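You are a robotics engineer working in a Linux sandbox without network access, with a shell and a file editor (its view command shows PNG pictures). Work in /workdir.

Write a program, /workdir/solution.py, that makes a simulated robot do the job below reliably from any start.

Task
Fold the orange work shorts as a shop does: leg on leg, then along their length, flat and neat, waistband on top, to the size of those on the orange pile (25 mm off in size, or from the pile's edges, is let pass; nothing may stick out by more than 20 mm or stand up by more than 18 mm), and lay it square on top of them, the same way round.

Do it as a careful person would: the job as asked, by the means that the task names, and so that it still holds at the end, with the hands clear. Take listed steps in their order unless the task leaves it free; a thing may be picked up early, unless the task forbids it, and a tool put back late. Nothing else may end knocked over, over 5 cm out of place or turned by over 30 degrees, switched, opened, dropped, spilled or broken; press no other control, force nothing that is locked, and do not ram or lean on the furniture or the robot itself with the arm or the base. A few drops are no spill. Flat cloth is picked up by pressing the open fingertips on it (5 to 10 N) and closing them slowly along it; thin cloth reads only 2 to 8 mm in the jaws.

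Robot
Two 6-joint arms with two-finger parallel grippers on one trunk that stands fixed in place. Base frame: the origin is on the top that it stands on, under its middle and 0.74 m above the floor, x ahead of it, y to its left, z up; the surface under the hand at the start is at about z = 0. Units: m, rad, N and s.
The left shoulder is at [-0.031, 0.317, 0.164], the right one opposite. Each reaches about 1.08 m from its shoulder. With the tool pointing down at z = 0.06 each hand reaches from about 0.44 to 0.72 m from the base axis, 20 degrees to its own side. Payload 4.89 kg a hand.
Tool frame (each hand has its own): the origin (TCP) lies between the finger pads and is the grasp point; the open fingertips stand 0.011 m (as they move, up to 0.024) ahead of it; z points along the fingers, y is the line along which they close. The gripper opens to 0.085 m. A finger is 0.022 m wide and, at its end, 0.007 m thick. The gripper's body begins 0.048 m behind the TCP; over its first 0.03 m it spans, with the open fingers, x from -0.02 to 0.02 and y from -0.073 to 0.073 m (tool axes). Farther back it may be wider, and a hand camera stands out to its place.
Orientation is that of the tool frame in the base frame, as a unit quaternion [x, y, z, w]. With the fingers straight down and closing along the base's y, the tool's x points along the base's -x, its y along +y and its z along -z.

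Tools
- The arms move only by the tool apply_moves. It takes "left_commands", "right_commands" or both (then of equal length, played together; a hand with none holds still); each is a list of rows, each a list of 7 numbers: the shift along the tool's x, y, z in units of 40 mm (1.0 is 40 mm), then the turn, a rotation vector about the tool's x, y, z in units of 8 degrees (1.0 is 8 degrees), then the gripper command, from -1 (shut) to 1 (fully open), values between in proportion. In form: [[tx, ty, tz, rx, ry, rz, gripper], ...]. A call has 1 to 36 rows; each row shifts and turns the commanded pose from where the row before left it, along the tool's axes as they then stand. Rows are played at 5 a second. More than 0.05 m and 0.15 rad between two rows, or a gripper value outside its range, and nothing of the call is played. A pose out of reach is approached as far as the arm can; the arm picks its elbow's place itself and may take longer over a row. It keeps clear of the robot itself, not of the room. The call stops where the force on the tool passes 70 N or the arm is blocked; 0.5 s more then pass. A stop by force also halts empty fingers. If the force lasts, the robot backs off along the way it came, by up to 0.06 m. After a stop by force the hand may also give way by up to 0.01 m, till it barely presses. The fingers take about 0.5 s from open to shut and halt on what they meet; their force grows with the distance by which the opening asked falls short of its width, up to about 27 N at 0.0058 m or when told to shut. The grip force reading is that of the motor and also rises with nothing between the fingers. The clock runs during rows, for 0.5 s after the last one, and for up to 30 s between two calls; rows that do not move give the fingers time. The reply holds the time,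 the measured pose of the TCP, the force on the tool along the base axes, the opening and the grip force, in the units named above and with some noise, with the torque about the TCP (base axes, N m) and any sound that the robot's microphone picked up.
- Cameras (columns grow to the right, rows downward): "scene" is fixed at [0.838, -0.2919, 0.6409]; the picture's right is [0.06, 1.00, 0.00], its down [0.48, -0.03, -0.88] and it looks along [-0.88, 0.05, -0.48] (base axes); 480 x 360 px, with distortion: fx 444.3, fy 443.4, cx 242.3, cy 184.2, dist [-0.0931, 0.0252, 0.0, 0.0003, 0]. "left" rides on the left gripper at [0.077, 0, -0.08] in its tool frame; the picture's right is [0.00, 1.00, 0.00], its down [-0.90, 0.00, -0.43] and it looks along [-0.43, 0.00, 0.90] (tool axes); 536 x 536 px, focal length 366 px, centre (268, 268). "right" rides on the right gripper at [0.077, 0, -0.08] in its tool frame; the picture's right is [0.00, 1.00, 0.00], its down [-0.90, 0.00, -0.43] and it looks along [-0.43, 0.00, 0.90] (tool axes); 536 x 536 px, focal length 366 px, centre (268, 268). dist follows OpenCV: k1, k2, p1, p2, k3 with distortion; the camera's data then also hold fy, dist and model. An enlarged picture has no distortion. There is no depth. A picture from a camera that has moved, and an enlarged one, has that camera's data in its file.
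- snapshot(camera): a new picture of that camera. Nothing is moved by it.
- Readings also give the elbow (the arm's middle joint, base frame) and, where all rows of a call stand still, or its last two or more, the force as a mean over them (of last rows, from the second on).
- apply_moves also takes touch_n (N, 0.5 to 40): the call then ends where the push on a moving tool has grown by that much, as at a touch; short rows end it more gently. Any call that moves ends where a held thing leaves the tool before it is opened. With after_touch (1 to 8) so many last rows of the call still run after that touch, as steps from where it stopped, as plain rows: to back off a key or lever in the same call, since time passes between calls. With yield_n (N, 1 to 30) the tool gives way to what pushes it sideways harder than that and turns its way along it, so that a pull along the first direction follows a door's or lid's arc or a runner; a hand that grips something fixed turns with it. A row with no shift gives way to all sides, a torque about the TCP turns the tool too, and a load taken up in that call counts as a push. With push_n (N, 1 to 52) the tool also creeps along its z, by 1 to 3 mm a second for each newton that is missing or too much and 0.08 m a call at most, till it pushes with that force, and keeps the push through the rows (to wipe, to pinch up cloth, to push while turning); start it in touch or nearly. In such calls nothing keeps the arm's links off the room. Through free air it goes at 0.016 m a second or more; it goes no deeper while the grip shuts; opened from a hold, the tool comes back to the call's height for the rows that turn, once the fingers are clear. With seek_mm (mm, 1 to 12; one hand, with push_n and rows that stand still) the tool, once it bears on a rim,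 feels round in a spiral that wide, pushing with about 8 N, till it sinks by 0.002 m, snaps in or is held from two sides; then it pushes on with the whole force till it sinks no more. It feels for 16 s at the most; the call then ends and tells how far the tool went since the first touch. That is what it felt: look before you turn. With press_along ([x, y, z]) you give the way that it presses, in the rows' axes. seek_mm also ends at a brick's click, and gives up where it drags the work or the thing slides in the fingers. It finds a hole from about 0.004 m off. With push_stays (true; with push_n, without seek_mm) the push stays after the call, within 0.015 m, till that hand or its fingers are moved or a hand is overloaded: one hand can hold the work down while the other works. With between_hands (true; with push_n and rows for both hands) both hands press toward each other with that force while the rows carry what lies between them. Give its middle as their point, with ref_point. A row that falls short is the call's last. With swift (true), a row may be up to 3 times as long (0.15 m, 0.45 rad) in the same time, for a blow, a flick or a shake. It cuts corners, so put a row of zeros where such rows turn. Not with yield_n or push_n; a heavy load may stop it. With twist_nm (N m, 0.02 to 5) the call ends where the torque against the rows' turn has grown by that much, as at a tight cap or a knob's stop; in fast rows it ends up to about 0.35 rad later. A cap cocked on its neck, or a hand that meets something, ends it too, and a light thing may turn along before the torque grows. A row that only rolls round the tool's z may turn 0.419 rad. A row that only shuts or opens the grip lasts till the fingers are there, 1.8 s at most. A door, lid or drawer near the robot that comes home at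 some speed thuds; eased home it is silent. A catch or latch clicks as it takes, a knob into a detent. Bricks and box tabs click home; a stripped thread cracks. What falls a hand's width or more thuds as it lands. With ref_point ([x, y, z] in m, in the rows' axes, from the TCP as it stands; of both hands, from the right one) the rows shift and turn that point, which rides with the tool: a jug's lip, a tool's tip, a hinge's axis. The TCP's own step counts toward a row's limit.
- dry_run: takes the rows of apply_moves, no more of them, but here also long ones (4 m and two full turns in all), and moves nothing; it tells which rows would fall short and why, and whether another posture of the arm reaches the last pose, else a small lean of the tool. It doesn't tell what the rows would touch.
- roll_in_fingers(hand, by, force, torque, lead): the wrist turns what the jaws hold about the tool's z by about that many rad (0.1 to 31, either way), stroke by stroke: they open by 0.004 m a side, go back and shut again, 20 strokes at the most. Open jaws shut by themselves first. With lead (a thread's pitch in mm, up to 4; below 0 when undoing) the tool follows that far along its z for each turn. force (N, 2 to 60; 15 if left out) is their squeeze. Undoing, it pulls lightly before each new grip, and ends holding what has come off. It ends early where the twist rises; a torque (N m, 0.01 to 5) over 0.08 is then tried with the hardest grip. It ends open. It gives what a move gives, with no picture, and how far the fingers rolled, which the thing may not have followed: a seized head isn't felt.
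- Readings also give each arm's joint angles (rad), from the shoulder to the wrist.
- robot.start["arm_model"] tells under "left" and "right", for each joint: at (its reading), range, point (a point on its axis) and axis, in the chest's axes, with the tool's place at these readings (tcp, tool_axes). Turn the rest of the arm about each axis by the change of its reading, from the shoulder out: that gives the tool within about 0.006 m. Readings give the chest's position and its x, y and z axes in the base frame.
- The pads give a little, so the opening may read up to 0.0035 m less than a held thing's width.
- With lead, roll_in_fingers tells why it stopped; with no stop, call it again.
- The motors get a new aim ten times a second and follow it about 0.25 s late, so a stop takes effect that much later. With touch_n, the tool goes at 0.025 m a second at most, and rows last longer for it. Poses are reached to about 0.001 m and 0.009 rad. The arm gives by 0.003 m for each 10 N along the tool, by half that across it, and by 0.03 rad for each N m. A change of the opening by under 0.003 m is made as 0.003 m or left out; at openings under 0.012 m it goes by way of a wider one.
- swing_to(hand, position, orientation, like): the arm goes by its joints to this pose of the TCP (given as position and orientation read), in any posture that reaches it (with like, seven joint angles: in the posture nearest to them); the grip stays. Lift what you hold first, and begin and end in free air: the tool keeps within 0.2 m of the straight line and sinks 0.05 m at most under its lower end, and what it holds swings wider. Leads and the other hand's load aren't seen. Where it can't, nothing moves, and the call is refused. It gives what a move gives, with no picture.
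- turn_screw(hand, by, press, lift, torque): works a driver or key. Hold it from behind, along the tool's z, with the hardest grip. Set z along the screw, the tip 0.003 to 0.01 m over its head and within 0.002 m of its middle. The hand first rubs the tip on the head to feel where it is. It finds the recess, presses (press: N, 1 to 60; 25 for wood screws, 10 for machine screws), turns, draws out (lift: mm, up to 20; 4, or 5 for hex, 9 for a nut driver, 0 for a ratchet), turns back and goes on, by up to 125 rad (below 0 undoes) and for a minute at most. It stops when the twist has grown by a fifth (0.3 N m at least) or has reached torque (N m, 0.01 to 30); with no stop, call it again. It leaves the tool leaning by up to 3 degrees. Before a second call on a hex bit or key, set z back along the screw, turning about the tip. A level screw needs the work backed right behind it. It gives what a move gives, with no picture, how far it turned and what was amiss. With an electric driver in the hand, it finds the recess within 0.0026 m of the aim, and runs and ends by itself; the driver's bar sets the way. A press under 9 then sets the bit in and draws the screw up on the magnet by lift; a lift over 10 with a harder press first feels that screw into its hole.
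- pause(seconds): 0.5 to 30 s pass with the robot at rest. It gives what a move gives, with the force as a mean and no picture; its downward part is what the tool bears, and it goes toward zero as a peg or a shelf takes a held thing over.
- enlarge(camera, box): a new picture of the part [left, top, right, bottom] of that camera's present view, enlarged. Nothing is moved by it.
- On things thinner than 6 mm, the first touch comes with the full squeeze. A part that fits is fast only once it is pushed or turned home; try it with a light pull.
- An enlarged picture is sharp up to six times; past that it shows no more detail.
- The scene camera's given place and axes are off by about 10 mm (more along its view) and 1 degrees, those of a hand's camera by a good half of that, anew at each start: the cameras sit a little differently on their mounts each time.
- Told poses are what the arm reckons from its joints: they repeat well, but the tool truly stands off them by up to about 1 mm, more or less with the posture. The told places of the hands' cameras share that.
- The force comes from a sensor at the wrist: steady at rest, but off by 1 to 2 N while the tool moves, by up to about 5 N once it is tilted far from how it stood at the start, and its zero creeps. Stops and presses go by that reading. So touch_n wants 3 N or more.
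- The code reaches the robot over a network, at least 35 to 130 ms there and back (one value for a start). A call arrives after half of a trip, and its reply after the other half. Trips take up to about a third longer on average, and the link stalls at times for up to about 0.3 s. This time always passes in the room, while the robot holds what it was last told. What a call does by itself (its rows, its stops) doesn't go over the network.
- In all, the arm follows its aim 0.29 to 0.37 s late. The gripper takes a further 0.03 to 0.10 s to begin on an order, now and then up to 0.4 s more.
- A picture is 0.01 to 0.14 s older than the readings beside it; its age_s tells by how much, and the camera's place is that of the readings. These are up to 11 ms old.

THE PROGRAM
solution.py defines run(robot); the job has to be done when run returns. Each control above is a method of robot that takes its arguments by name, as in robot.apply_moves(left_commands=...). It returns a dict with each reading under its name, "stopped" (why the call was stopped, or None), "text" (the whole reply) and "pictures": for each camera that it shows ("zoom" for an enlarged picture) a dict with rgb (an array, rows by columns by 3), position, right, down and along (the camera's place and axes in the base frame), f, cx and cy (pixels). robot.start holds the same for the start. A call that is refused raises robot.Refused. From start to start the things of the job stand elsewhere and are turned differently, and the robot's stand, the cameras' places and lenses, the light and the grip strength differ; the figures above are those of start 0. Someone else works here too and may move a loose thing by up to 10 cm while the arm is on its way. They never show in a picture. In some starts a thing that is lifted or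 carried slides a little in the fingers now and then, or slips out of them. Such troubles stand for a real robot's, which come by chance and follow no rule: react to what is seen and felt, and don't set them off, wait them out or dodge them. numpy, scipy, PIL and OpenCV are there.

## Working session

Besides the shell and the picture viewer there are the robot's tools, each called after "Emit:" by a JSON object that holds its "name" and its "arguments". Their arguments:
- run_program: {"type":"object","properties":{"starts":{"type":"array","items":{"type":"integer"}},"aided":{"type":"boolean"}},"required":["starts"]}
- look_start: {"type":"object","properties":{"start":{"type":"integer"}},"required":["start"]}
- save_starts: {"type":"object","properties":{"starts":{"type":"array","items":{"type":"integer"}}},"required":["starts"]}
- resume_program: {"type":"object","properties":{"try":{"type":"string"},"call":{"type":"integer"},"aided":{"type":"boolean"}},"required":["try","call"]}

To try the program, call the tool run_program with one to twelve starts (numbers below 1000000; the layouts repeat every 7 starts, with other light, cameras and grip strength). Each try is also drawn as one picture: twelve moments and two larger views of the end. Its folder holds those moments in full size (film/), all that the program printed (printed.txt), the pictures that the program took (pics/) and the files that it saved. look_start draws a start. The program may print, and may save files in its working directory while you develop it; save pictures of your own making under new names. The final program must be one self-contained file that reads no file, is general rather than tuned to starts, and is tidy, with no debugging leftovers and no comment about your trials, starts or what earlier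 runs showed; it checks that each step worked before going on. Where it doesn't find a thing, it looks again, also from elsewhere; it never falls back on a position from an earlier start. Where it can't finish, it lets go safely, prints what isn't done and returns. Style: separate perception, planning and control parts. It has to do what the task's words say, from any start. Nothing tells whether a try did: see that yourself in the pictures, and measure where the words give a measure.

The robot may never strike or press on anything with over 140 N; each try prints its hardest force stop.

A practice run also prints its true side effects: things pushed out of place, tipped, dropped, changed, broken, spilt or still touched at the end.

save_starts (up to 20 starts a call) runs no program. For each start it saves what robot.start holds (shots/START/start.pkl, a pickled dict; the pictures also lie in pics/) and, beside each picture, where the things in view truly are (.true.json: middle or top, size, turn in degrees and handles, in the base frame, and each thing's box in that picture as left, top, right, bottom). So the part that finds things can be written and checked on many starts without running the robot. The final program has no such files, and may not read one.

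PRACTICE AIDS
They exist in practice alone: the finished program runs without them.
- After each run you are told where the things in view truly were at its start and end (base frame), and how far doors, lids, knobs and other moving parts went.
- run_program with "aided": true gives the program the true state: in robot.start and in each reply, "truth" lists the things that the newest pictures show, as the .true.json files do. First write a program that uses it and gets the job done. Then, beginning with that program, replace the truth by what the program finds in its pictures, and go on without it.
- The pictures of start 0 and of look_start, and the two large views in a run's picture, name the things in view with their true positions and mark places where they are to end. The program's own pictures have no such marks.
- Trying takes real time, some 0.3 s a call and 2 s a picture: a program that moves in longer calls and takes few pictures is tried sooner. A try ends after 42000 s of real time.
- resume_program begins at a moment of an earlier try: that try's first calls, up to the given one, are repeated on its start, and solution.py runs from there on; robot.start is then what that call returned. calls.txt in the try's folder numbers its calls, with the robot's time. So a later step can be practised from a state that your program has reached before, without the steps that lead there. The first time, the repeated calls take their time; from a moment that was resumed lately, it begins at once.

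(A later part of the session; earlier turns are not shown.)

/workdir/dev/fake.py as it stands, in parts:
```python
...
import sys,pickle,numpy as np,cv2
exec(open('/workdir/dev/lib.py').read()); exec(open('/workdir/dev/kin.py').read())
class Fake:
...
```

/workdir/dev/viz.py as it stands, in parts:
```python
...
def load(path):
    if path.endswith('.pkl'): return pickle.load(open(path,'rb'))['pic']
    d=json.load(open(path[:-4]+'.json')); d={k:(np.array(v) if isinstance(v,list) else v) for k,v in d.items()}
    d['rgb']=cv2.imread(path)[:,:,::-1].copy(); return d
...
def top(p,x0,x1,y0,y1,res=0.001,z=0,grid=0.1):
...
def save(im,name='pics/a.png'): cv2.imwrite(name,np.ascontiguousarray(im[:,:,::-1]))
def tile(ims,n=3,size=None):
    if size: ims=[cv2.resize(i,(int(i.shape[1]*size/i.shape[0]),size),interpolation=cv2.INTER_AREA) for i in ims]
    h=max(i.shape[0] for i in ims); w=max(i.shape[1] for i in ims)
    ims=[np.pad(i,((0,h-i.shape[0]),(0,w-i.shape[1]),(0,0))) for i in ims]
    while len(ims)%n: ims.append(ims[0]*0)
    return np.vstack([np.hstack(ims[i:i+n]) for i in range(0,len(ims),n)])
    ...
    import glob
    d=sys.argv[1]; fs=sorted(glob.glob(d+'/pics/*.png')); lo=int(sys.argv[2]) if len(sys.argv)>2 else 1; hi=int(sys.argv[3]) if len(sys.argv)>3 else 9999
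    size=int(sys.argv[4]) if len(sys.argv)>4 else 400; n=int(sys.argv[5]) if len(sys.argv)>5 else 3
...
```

```bash
cd /workdir && cat > dev/sheet.py <<'E'
import sys,glob,os; sys.path.insert(0,'/workdir/dev')
from viz import *
def pics(d,kind=None):
    fs=sorted(glob.glob(d+'/pics/*.png')); 
    return [f for f in fs if not os.path.basename(f).startswith('000') and (kind is None or any(k in os.path.basename(f) for k in kind))]
def lab(im,t):
    im=np.ascontiguousarray(im); cv2.putText(im,t,(4,14),0,0.5,(0,0,0),3); cv2.putText(im,t,(4,14),0,0.5,(255,255,0),1); return im
E
python3 - <<'E'
import sys; sys.path.insert(0,'/workdir/dev')
from sheet import *
ims=[]
for s in (12,13,18,19,20,21,22):
    f=pics(f'runs/006_start{s}',['left'])[-1]; ims.append(lab(top(load(f),-0.02,0.62,-0.4,0.4,0.002),str(s)))
save(tile(ims,4))
print([os.path.basename(f) for f in pics('runs/006_start12')])
E
grep -E '^\[' runs/006_start12/printed.txt | grep -v see | cut -c1-160 | head -20
```

```text
['007_left.png', '008_zoom.png', '009_zoom.png', '010_zoom.png', '013_left.png', '015_left.png', '018_left.png', '023_right.png', '024_zoom.png', '025_zoom.png', '026_zoom.png', '028_right.png', '030_right.png', '033_right.png', '035_scene.png', '036_left.png', '037_right.png', '039_scene.png', '044_left.png', '045_zoom.png', '046_zoom.png', '047_zoom.png', '048_zoom.png']
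[1] t=1.4 real=5.1 | l [0.3828, -0.0638, 0.4] F[0.3, 0.5, -0.3] gap 0.0853 | r [0.5004, -0.5886, 0.4] F[-0.1, 0.2, 0.1] gap 0.0853 
[2] t=3.6 real=8.4 | l [0.3801, 0.2996, 0.4008] F[-0.1, 0.0, 0.3] gap 0.0853 | r [0.1999, -0.1805, 0.3005] F[0.2, 0.1, -0.2] gap 0.0853 
[3] t=4.9 real=5.1 | l [0.3801, 0.2994, 0.4009] F[0.0, 0.1, 0.0] gap 0.0853 | r [0.1985, -0.1791, 0.1501] F[0.2, -0.1, 0.0] gap 0.0853 
[4] t=7.8 real=108.1 | l [0.3801, 0.2996, 0.4008] F[-0.3, 0.6, 0.3] gap 0.0853 | r [0.2017, -0.1793, 0.0293] F[-4.4, -0.9, 23.9] gap 0.0068 
[5] t=11.2 real=106.0 | l [0.3551, 0.3131, 0.4477] F[-0.2, 1.0, 0.4] gap 0.0853 | r [0.3287, -0.198, 0.6657] F[0.1, 0.3, -2.8] gap 0.0065 
[10] t=13.4 real=54.8 | l [0.3551, 0.3131, 0.4476] F[-0.2, 1.0, 0.7] gap 0.0853 | r [0.329, -0.1979, 0.6653] F[0.3, 0.0, -2.8] gap 0.0065 
[12] t=15.8 real=115.8 | l [0.3188, 0.0042, 0.504] F[0.0, 0.5, 0.7] gap 0.0751 | r [0.3289, -0.198, 0.6654] F[0.3, 0.1, -2.4] gap 0.0065 
[14] t=18.8 real=115.2 | l [0.3153, -0.1169, 0.4403] F[-0.5, 0.8, 1.1] gap 0.0027 | r [0.329, -0.198, 0.6656] F[0.7, 0.5, -2.8] gap 0.0065 
[16] t=20.8 real=63.6 | l [0.3289, 0.0205, 0.5488] F[-1.2, -1.2, -1.0] gap 0.0027 | r [0.3303, -0.169, 0.4697] F[0.1, 0.6, -0.3] gap 0.0065 
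[17] t=22.3 real=36.7 | l [0.3294, 0.0206, 0.5487] F[-1.2, -0.1, -2.0] gap 0.0027 | r [0.3302, -0.1691, 0.4689] F[-0.1, 0.1, 0.3] gap 0.0853 
[18] t=24.8 real=52.6 | l [0.3306, 0.2, 0.671] F[0.8, -0.4, -2.2] gap 0.0027 | r [0.3552, -0.3129, 0.449] F[1.7, 1.4, 3.9] gap 0.0853 
[23] t=27.0 real=59.4 | l [0.3307, 0.2, 0.6712] F[0.4, -0.1, -1.7] gap 0.0027 | r [0.3552, -0.3129, 0.449] F[1.7, 1.4, 3.9] gap 0.0853 
[25] t=29.3 real=70.2 | l [0.3308, 0.2, 0.6707] F[0.5, 0.0, -1.7] gap 0.0027 | r [0.3021, -0.0151, 0.44] F[2.2, 2.0, 3.9] gap 0.0751 
[27] t=41.7 real=302.9 | l [0.3308, 0.1999, 0.6706] F[0.5, 0.0, -2.0] gap 0.0027 | r [0.3237, 0.1068, 0.3755] F[1.7, 1.3, 4.1] gap 0.0031 
[29] t=44.5 real=72.4 | l [0.4003, 0.1688, 0.58] F[0.2, -3.4, -0.1] gap 0.0027 | r [0.3998, -0.1699, 0.5793] F[-0.3, 3.9, -1.6] gap 0.0031 
[33] t=48.8 real=97.6 | l [0.2041, 0.1758, 0.0825] F[-0.1, -9.5, -0.4] gap 0.0027 | r [0.1993, -0.1723, 0.0782] F[0.7, 7.8, 1.1] gap 0.0031 
[35] t=51.0 real=43.2 | l [0.2047, 0.1742, 0.0839] F[0.3, 0.7, 0.0] gap 0.0401 | r [0.1998, -0.1715, 0.0786] F[1.0, -2.1, 1.1] gap 0.0401 
[36] t=51.9 real=17.0 | l [0.1961, 0.1758, 0.0818] F[0.6, 0.2, -0.2] gap 0.0401 | r [0.1915, -0.1724, 0.0774] F[0.9, -1.8, 0.8] gap 0.0401 
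[37] t=54.0 real=35.3 | l [0.3648, 0.0015, 0.5142] F[0.6, 0.0, 1.3] gap 0.0401 | r [0.3786, -0.5016, 0.3597] F[-0.2, 0.4, -0.2] gap 0.0401 
```

View /workdir/pics/a.png

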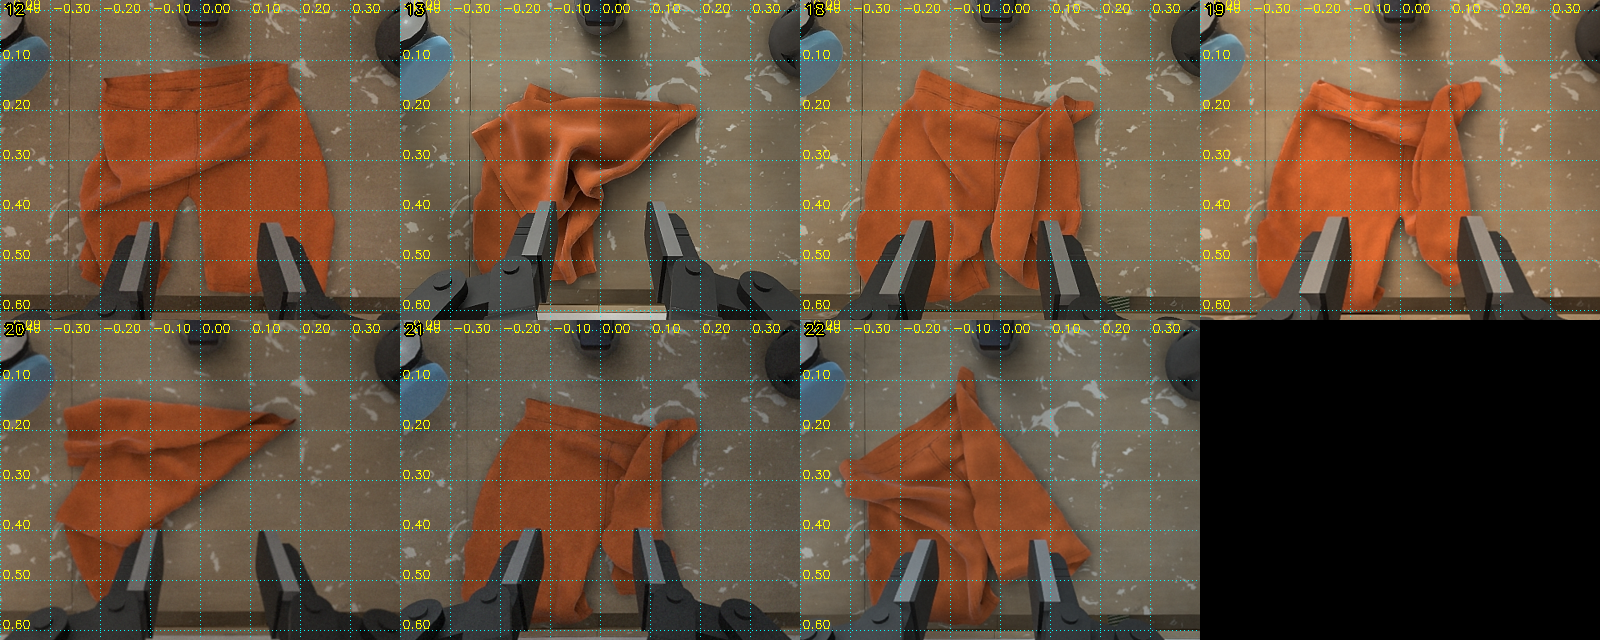

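```bash
cd /workdir && python3 - <<'E'
import sys; sys.path.insert(0,'/workdir/dev')
from sheet import *
fs=pics('runs/006_start12',['zoom'])[-4:]
out=None
for f in fs:
    p=load(f); print(p['rgb'].shape,p['f'],p['cx'],p['cy'])
    t=top(p,0.08,0.6,-0.3,0.3,0.0005,0.003,grid=0); out=t if out is None else np.where((t.sum(2)>0)[...,None]&(cv2.erode((t.sum(2)>0).astype(np.uint8),np.ones((7,7)))>0)[...,None],t,out)
save(out)
E
```

```text
(536, 536, 3) 1089.5 443.7 399.0
(536, 536, 3) 1089.5 47.6 399.0
(536, 536, 3) 1089.5 443.7 89.3
(536, 536, 3) 1089.5 47.6 89.3
```

View /workdir/pics/a.png

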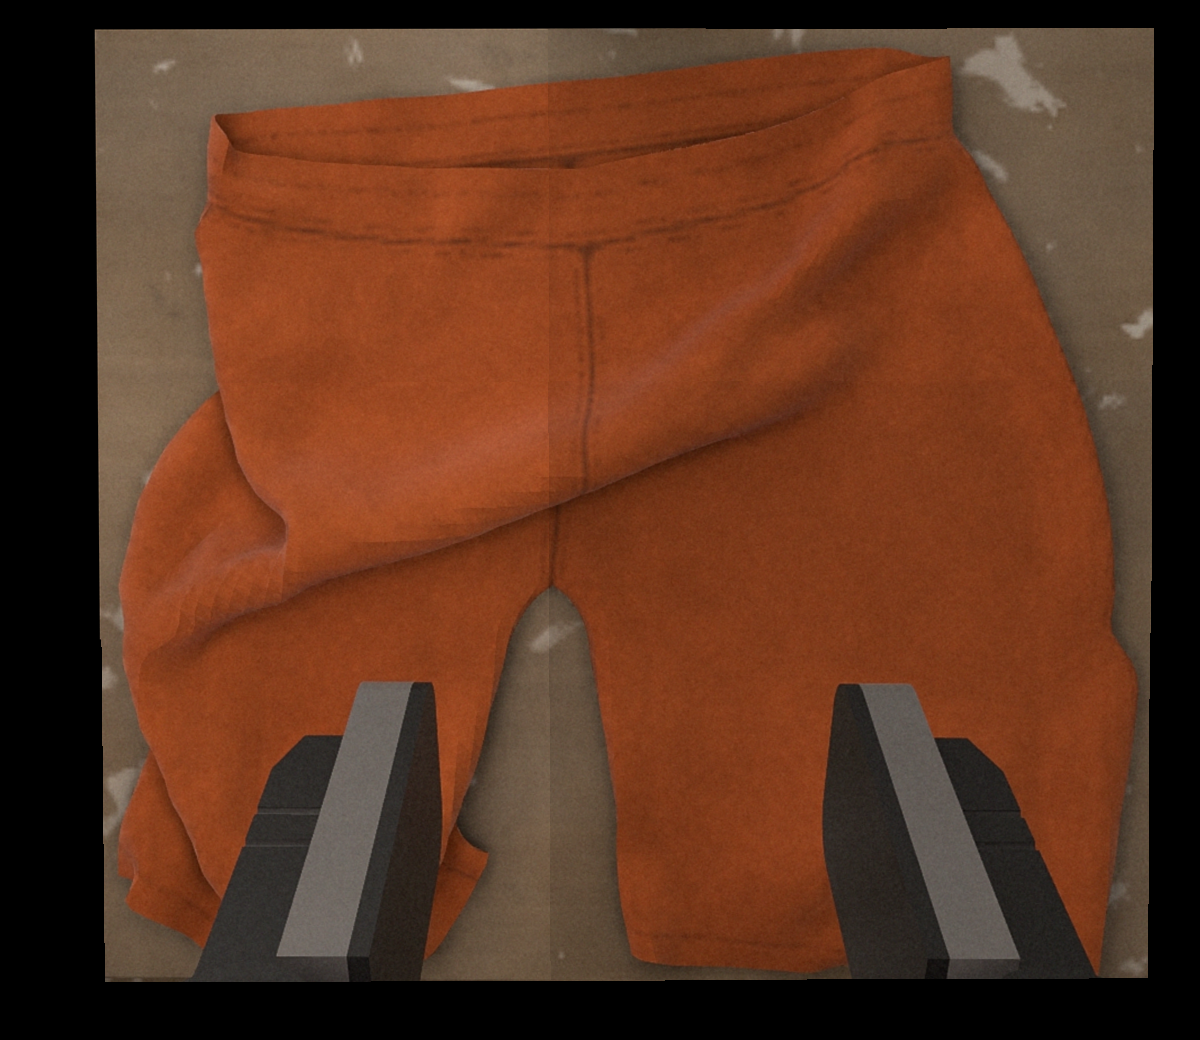

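```bash
cd /workdir && python3 - <<'E'
import sys; sys.path.insert(0,'/workdir/dev')
from sheet import *
ims=[]
for s in (12,13,18,19,20,21,22):
    fs=pics(f'runs/006_start{s}',['right'])
    for f in fs[:3 if s in(13,19) else 1]:
        ims.append(lab(load(f)['rgb'][::-1,::-1][:,150:390],str(s)+' '+os.path.basename(f)[:3]))
save(tile(ims,6))
E
```

```text
(no output)
```

View /workdir/pics/a.png

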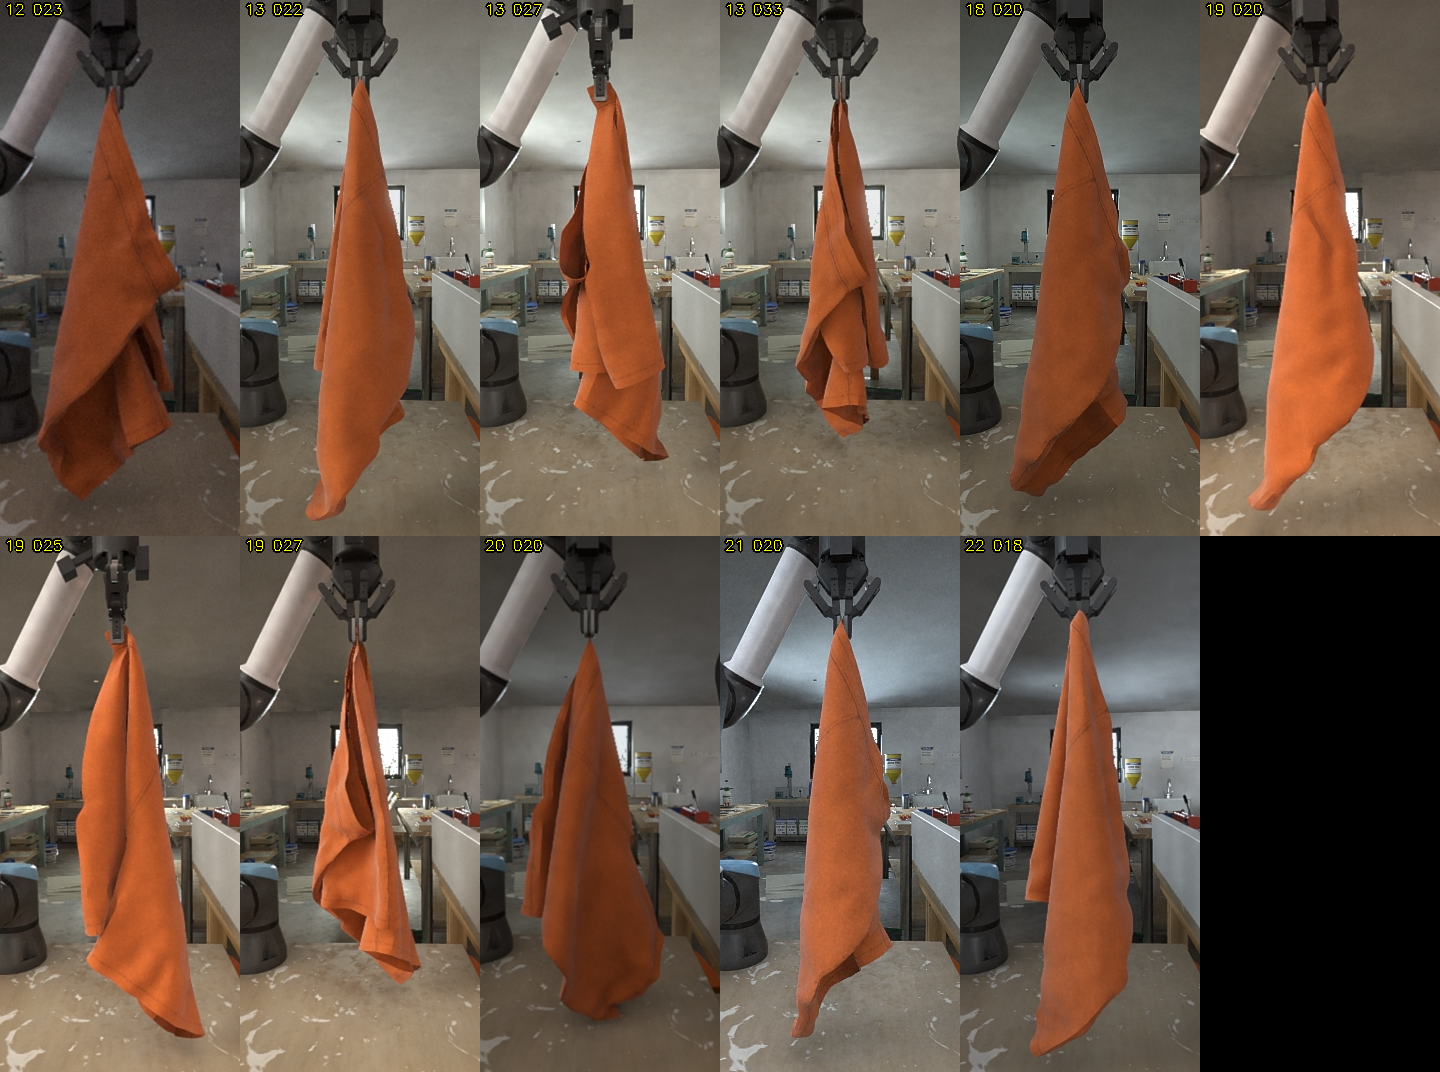

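```bash
cd /workdir; ls; ls dev runs | head -80; cat dev/lib.py
```

```text
dev
pics
runs
shots
solution.py
start0
dev:
e1.py
e2.py
e3.py
fake.py
kin.py
lib.py
sheet.py
viz.py

runs:
002_start1
003_start0
004_start0
005_start0
005_start1
005_start2
005_start3
006_start12
006_start13
006_start14
006_start16
006_start17
006_start18
006_start19
006_start20
006_start21
006_start22
006_start23
import numpy as np, cv2, time, pickle
from scipy.spatial.transform import Rotation as Rot

def down(yaw_deg=0.0, tilt_deg=0.0):
    """tool pointing down, turned by yaw about base z; tilt about tool y"""
    R = Rot.from_euler('z', yaw_deg, degrees=True).as_matrix() @ np.diag([-1., 1., -1.])
    return R @ Rot.from_euler('y', tilt_deg, degrees=True).as_matrix()

class Arms:
    def __init__(s, robot):
        s.r = robot; s.last = robot.start
        s.grip = {h: (1.0 if robot.start[h+'_finger_gap'] > 0.08 else (-1.0 if robot.start[h+'_finger_gap'] < 0.012 else robot.start[h+'_finger_gap']/0.0425-1)) for h in ('left','right')}
        s.n = 0
    def pos(s,h): return np.array(s.last[h+'_position'],float)
    def rot(s,h): return Rot.from_quat(s.last[h+'_orientation']).as_matrix()
    def rows(s,h,poses):
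        p,R = s.pos(h), s.rot(h); out=[]
        for q,Q,g in poses:
            out.append(list(R.T@(np.array(q)-p)/0.04)+list(Rot.from_matrix(R.T@Q).as_rotvec()/np.radians(8))+[float(g)])
            p,R=np.array(q),Q
        return out
    def line(s,p,R,q,Q,g,n):
        rv=Rot.from_matrix(R.T@Q).as_rotvec()
        return [(p+(np.array(q)-p)*k/n, R@Rot.from_rotvec(rv*k/n).as_matrix(), g) for k in range(1,n+1)]
    def play(s,left=None,right=None,**kw):
        left,right=s.subdivide(left,right,3 if kw.get('swift') else 1)
        n=len(left or right)
        for a in range(0,n,36):
            args={}
            if left: args['left_commands']=s.rows('left',left[a:a+36]); s.grip['left']=left[a:a+36][-1][2]
            if right: args['right_commands']=s.rows('right',right[a:a+36]); s.grip['right']=right[a:a+36][-1][2]
            t=time.time()
            s.last=s.r.apply_moves(**args,**kw); s.n+=1
            s.show(time.time()-t)
            if s.last['stopped']: break
        return s.last
    def subdivide(s,left,right,k):
        src={h:v for h,v in(('left',left),('right',right)) if v}; out={h:[] for h in src}; cur={h:(s.pos(h),s.rot(h)) for h in src}
        for i in range(len(left or right)):
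            n=max(1,*(int(np.ceil(max(np.linalg.norm(src[h][i][0]-cur[h][0])/(0.049*k),Rot.from_matrix(cur[h][1].T@src[h][i][1]).magnitude()/(0.147*k)))) for h in src))
            for h in src: out[h]+=s.line(*cur[h],*src[h][i],n); cur[h]=(np.array(src[h][i][0]),src[h][i][1])
        return out.get('left'),out.get('right')
    def show(s,dt=0):
        l=s.last
        print(f"[{s.n}] t={l['time']:.1f} real={dt:.1f}", *(f"| {h[0]} {l[h+'_position']} F{l[h+'_force']} gap {l[h+'_finger_gap']}" for h in ('left','right')), l['stopped'] or '', flush=True)
    def go(s,left=None,right=None,step=0.045,turn=0.14,hold=0,**kw):
        """left/right: list of (p,R or None,grip or None)"""
        tg={h:(t if isinstance(t,list) else [t]) for h,t in (('left',left),('right',right)) if t is not None}
        cur={h:(s.pos(h),s.rot(h),s.grip[h]) for h in tg}; out={h:[] for h in tg}
        for k in range(len(next(iter(tg.values())))):
            n=1; nx={}
            for h in tg:
                t=tuple(tg[h][k])+(None,None); p,R,g=cur[h]
                q=p if t[0] is None else np.array(t[0],float); Q=R if t[1] is None else t[1]; G=g if t[2] is None else t[2]
                nx[h]=(q,Q,G)
                n=max(n,int(np.ceil(np.linalg.norm(q-p)/step)),int(np.ceil(Rot.from_matrix(R.T@Q).magnitude()/turn)))
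            for h in tg:
                out[h]+=s.line(cur[h][0],cur[h][1],*nx[h],n); cur[h]=nx[h]
        for h in tg: out[h]+=[out[h][-1]]*hold
        return s.play(out.get('left'),out.get('right'),**kw)
    def snap(s,cam,name=None):
        t=time.time(); r=s.r.snapshot(camera=cam); s.n+=1
        p=r['pictures'][cam]
        if name: pickle.dump(dict(pic=p,truth=r.get('truth'),reading={k:v for k,v in s.last.items() if k not in('pictures',)}),open(name+'.pkl','wb'))
        print(f'[{s.n}] snap',cam,name,round(time.time()-t,1),flush=True)
        return p

def frame(z, y):
    z=np.array(z,float); z/=np.linalg.norm(z); y=np.array(y,float); y-=z*(y@z); y/=np.linalg.norm(y)
    return np.stack([np.cross(y,z),y,z],1)
CAM_AT=np.array([0.077,0,-0.08])
def look(eye, target, right):
    """tool pose with camera at eye, looking at target, picture's right ~ right"""
    a=np.array(target,float)-eye; C=frame(a,right)
    R=C@Rot.from_euler('y',25.5,degrees=True).as_matrix()
    return np.array(eye)-R@CAM_AT, R
def shorts(a):
    for t in a.last.get('truth') or []:
        if t['name']=='orange work shorts': return t
def pinch(a,h,push=7,n=8,g0=None):
    g0=a.grip[h] if g0 is None else g0
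    p,R=a.pos(h),a.rot(h)
    rows=[(p,R,g0)]*2+[(p,R,g) for g in np.linspace(g0,-1,n+1)[1:]]+[(p,R,-1)]*2
    return a.play(**{h:rows},push_n=push)

def side(h,t,az=0,yaw=90):
    """tool leaning t degrees from straight down toward the other arm; camera on own side / underneath"""
    s=1 if h=='right' else -1
    return Rot.from_euler('z',az*s,degrees=True).as_matrix()@Rot.from_euler('x',s*t,degrees=True).as_matrix()@down(yaw*s)
def ext(gap): return 0.024-0.0571*(1-np.sqrt(1-(gap/2/0.0571-0.109)**2))
def G(gap): return float(np.clip(gap/0.0425-1,-1,1))
def smooth(a,left=None,right=None,step=0.045,turn=0.135,hold=0,ramp=3,**kw):
    """polyline through waypoints with eased ends"""
    tg={h:(t if isinstance(t,list) else [t]) for h,t in (('left',left),('right',right)) if t is not None}
    W={}
    for h in tg:
        W[h]=[(a.pos(h),a.rot(h),a.grip[h])]
        for t in tg[h]:
            t=tuple(t)+(None,None); p,R,g=W[h][-1]
            W[h].append((p if t[0] is None else np.array(t[0],float),R if t[1] is None else t[1],g if t[2] is None else t[2]))
    m=len(next(iter(W.values())))-1
    cost=np.array([max(max(np.linalg.norm(W[h][k+1][0]-W[h][k][0])/step,Rot.from_matrix(W[h][k][1].T@W[h][k+1][1]).magnitude()/turn,1e-3) for h in W) for k in range(m)])
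    S=np.r_[0,np.cumsum(cost)]; n=1
    prof=lambda n: np.minimum(1,np.minimum(np.arange(1,n+1),np.arange(n,0,-1))/(ramp+1))
    while prof(n).sum()<S[-1]: n+=1
    u=np.cumsum(prof(n)); u*=S[-1]/u[-1]; out={}
    for h in W:
        out[h]=[]
        for x in u:
            k=min(np.searchsorted(S,x-1e-9)-1,m-1); k=max(k,0); f=(x-S[k])/cost[k]; (p,R,_),(q,Q,g)=W[h][k],W[h][k+1]
            out[h].append((p+(q-p)*f,R@Rot.from_rotvec(Rot.from_matrix(R.T@Q).as_rotvec()*f).as_matrix(),g))
        out[h]+=[out[h][-1]]*hold
    if step>0.05 or turn>0.15: kw['swift']=True
    return a.play(out.get('left'),out.get('right'),**kw)
def orange(rgb):
    f=cv2.GaussianBlur(rgb,(0,0),0.8).astype(np.float32)+2; r,g,b=f[...,0],f[...,1],f[...,2]
    return (r>1.55*g)&(r>2.0*b)&(r>35)&(g>0.9*b)&(r<4.5*g)
def project(p,P):
    d=np.asarray(P,float)-np.array(p['position']); z=d@np.array(p['along']); x=d@np.array(p['right'])/z; y=d@np.array(p['down'])/z
    return np.stack([np.where(z>0,p['cx']+p['f']*x,-1e4),np.where(z>0,p['cy']+p['f']*y,-1e4)],-1)
def plan_mask(p,x0,x1,y0,y1,z=0.004,res=0.002):
    Y,X=np.meshgrid(np.arange(y0,y1,res),np.arange(x0,x1,res)); uv=project(p,np.stack([X,Y,X*0+z],-1)).astype(np.float32)
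    m=cv2.remap(orange(p['rgb']).astype(np.uint8),uv[...,0],uv[...,1],cv2.INTER_NEAREST)
    m=cv2.morphologyEx(m,cv2.MORPH_OPEN,np.ones((3,3),np.uint8))
    n,l,st,_=cv2.connectedComponentsWithStats(m)
    if n<2: return np.zeros((0,2))
    k=1+np.argmax(st[1:,4]); return np.stack([X[l==k],Y[l==k]],1)
def grab(a,h,xy,R,gap=0.085,z=0.0,n=4,above=0.08,way=[]):
    """fingertips down to height z, close with the tips kept at that height"""
    smooth(a,**{h:way+[((*xy,above),R,G(gap))]},step=0.09,turn=0.3,ramp=1)
    p=a.pos(h); rows=[(np.r_[xy,zz],R,G(gap)) for zz in np.linspace(above,z+ext(gap),4)[1:]]
    rows+=[rows[-1]]
    for g in np.linspace(gap,0,n+1)[1:]: rows.append((np.r_[xy,z+ext(g)],R,G(g)))
    rows+=[rows[-1]]
    return a.play(**{h:rows})
def start_no():
    import os,re
    m=re.search(r'start(\d+)',os.getcwd()); return int(m.group(1)) if m else int(os.environ.get('ST',0))
def tr(a):
    t=shorts(a)
    if t: print('   truth hem',t['own_corners'][:2],'waist',t['own_corners'][2:],'neck',t['neck'],'open',t['lies_open'],'top',t['top_z'])

def rz(deg): return Rot.from_euler('z',deg,degrees=True).as_matrix()
def yaw_of(R): return np.degrees(np.arctan2(-R[1,0],-R[0,0]))
def fast(a,**kw): return smooth(a,**{**dict(step=0.11,turn=0.33,ramp=1),**kw})
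def mid(a,**kw): return smooth(a,**{**dict(step=0.08,turn=0.25,ramp=2),**kw})
def jaws(a,n=1,**g):
    return a.play(**{h:[(a.pos(h),a.rot(h),G(v))]*n for h,v in g.items()})
def zoom(a,cam,box):
    r=a.r.enlarge(camera=cam,box=[int(b) for b in box]); a.n+=1
    return r['pictures']['zoom']
def zooms(a,cam,p,size=180):
    m=orange(p['rgb']); m=cv2.morphologyEx(m.astype(np.uint8),cv2.MORPH_OPEN,np.ones((5,5),np.uint8))
    n,l,st,_=cv2.connectedComponentsWithStats(m)
    if n<2: return
    k=1+np.argmax(st[1:,4]); x,y,w,h=st[k,:4]; m=l==k
    for v in np.linspace(max(0,min(y-5,536-size)),min(536-size,max(0,y+h+5-size)),int(np.ceil((h+10)/size))):
        for u in np.linspace(max(0,min(x-5,536-size)),min(536-size,max(0,x+w+5-size)),int(np.ceil((w+10)/size))):
            if m[int(v):int(v)+size,int(u):int(u)+size].sum()>100: zoom(a,cam,(u,v,u+size,v+size))
def rise(a):
    smooth(a,**{h:(np.r_[a.pos(h)[:2],0.40],None) for h in('left','right')},ramp=0)
def log(a,tag):
    r=a.r.snapshot(camera='scene') if shorts(a) is None else None
    if r: a.n+=1; a.last['truth']=r.get('truth')
    print(tag,end=' '); tr(a)
```

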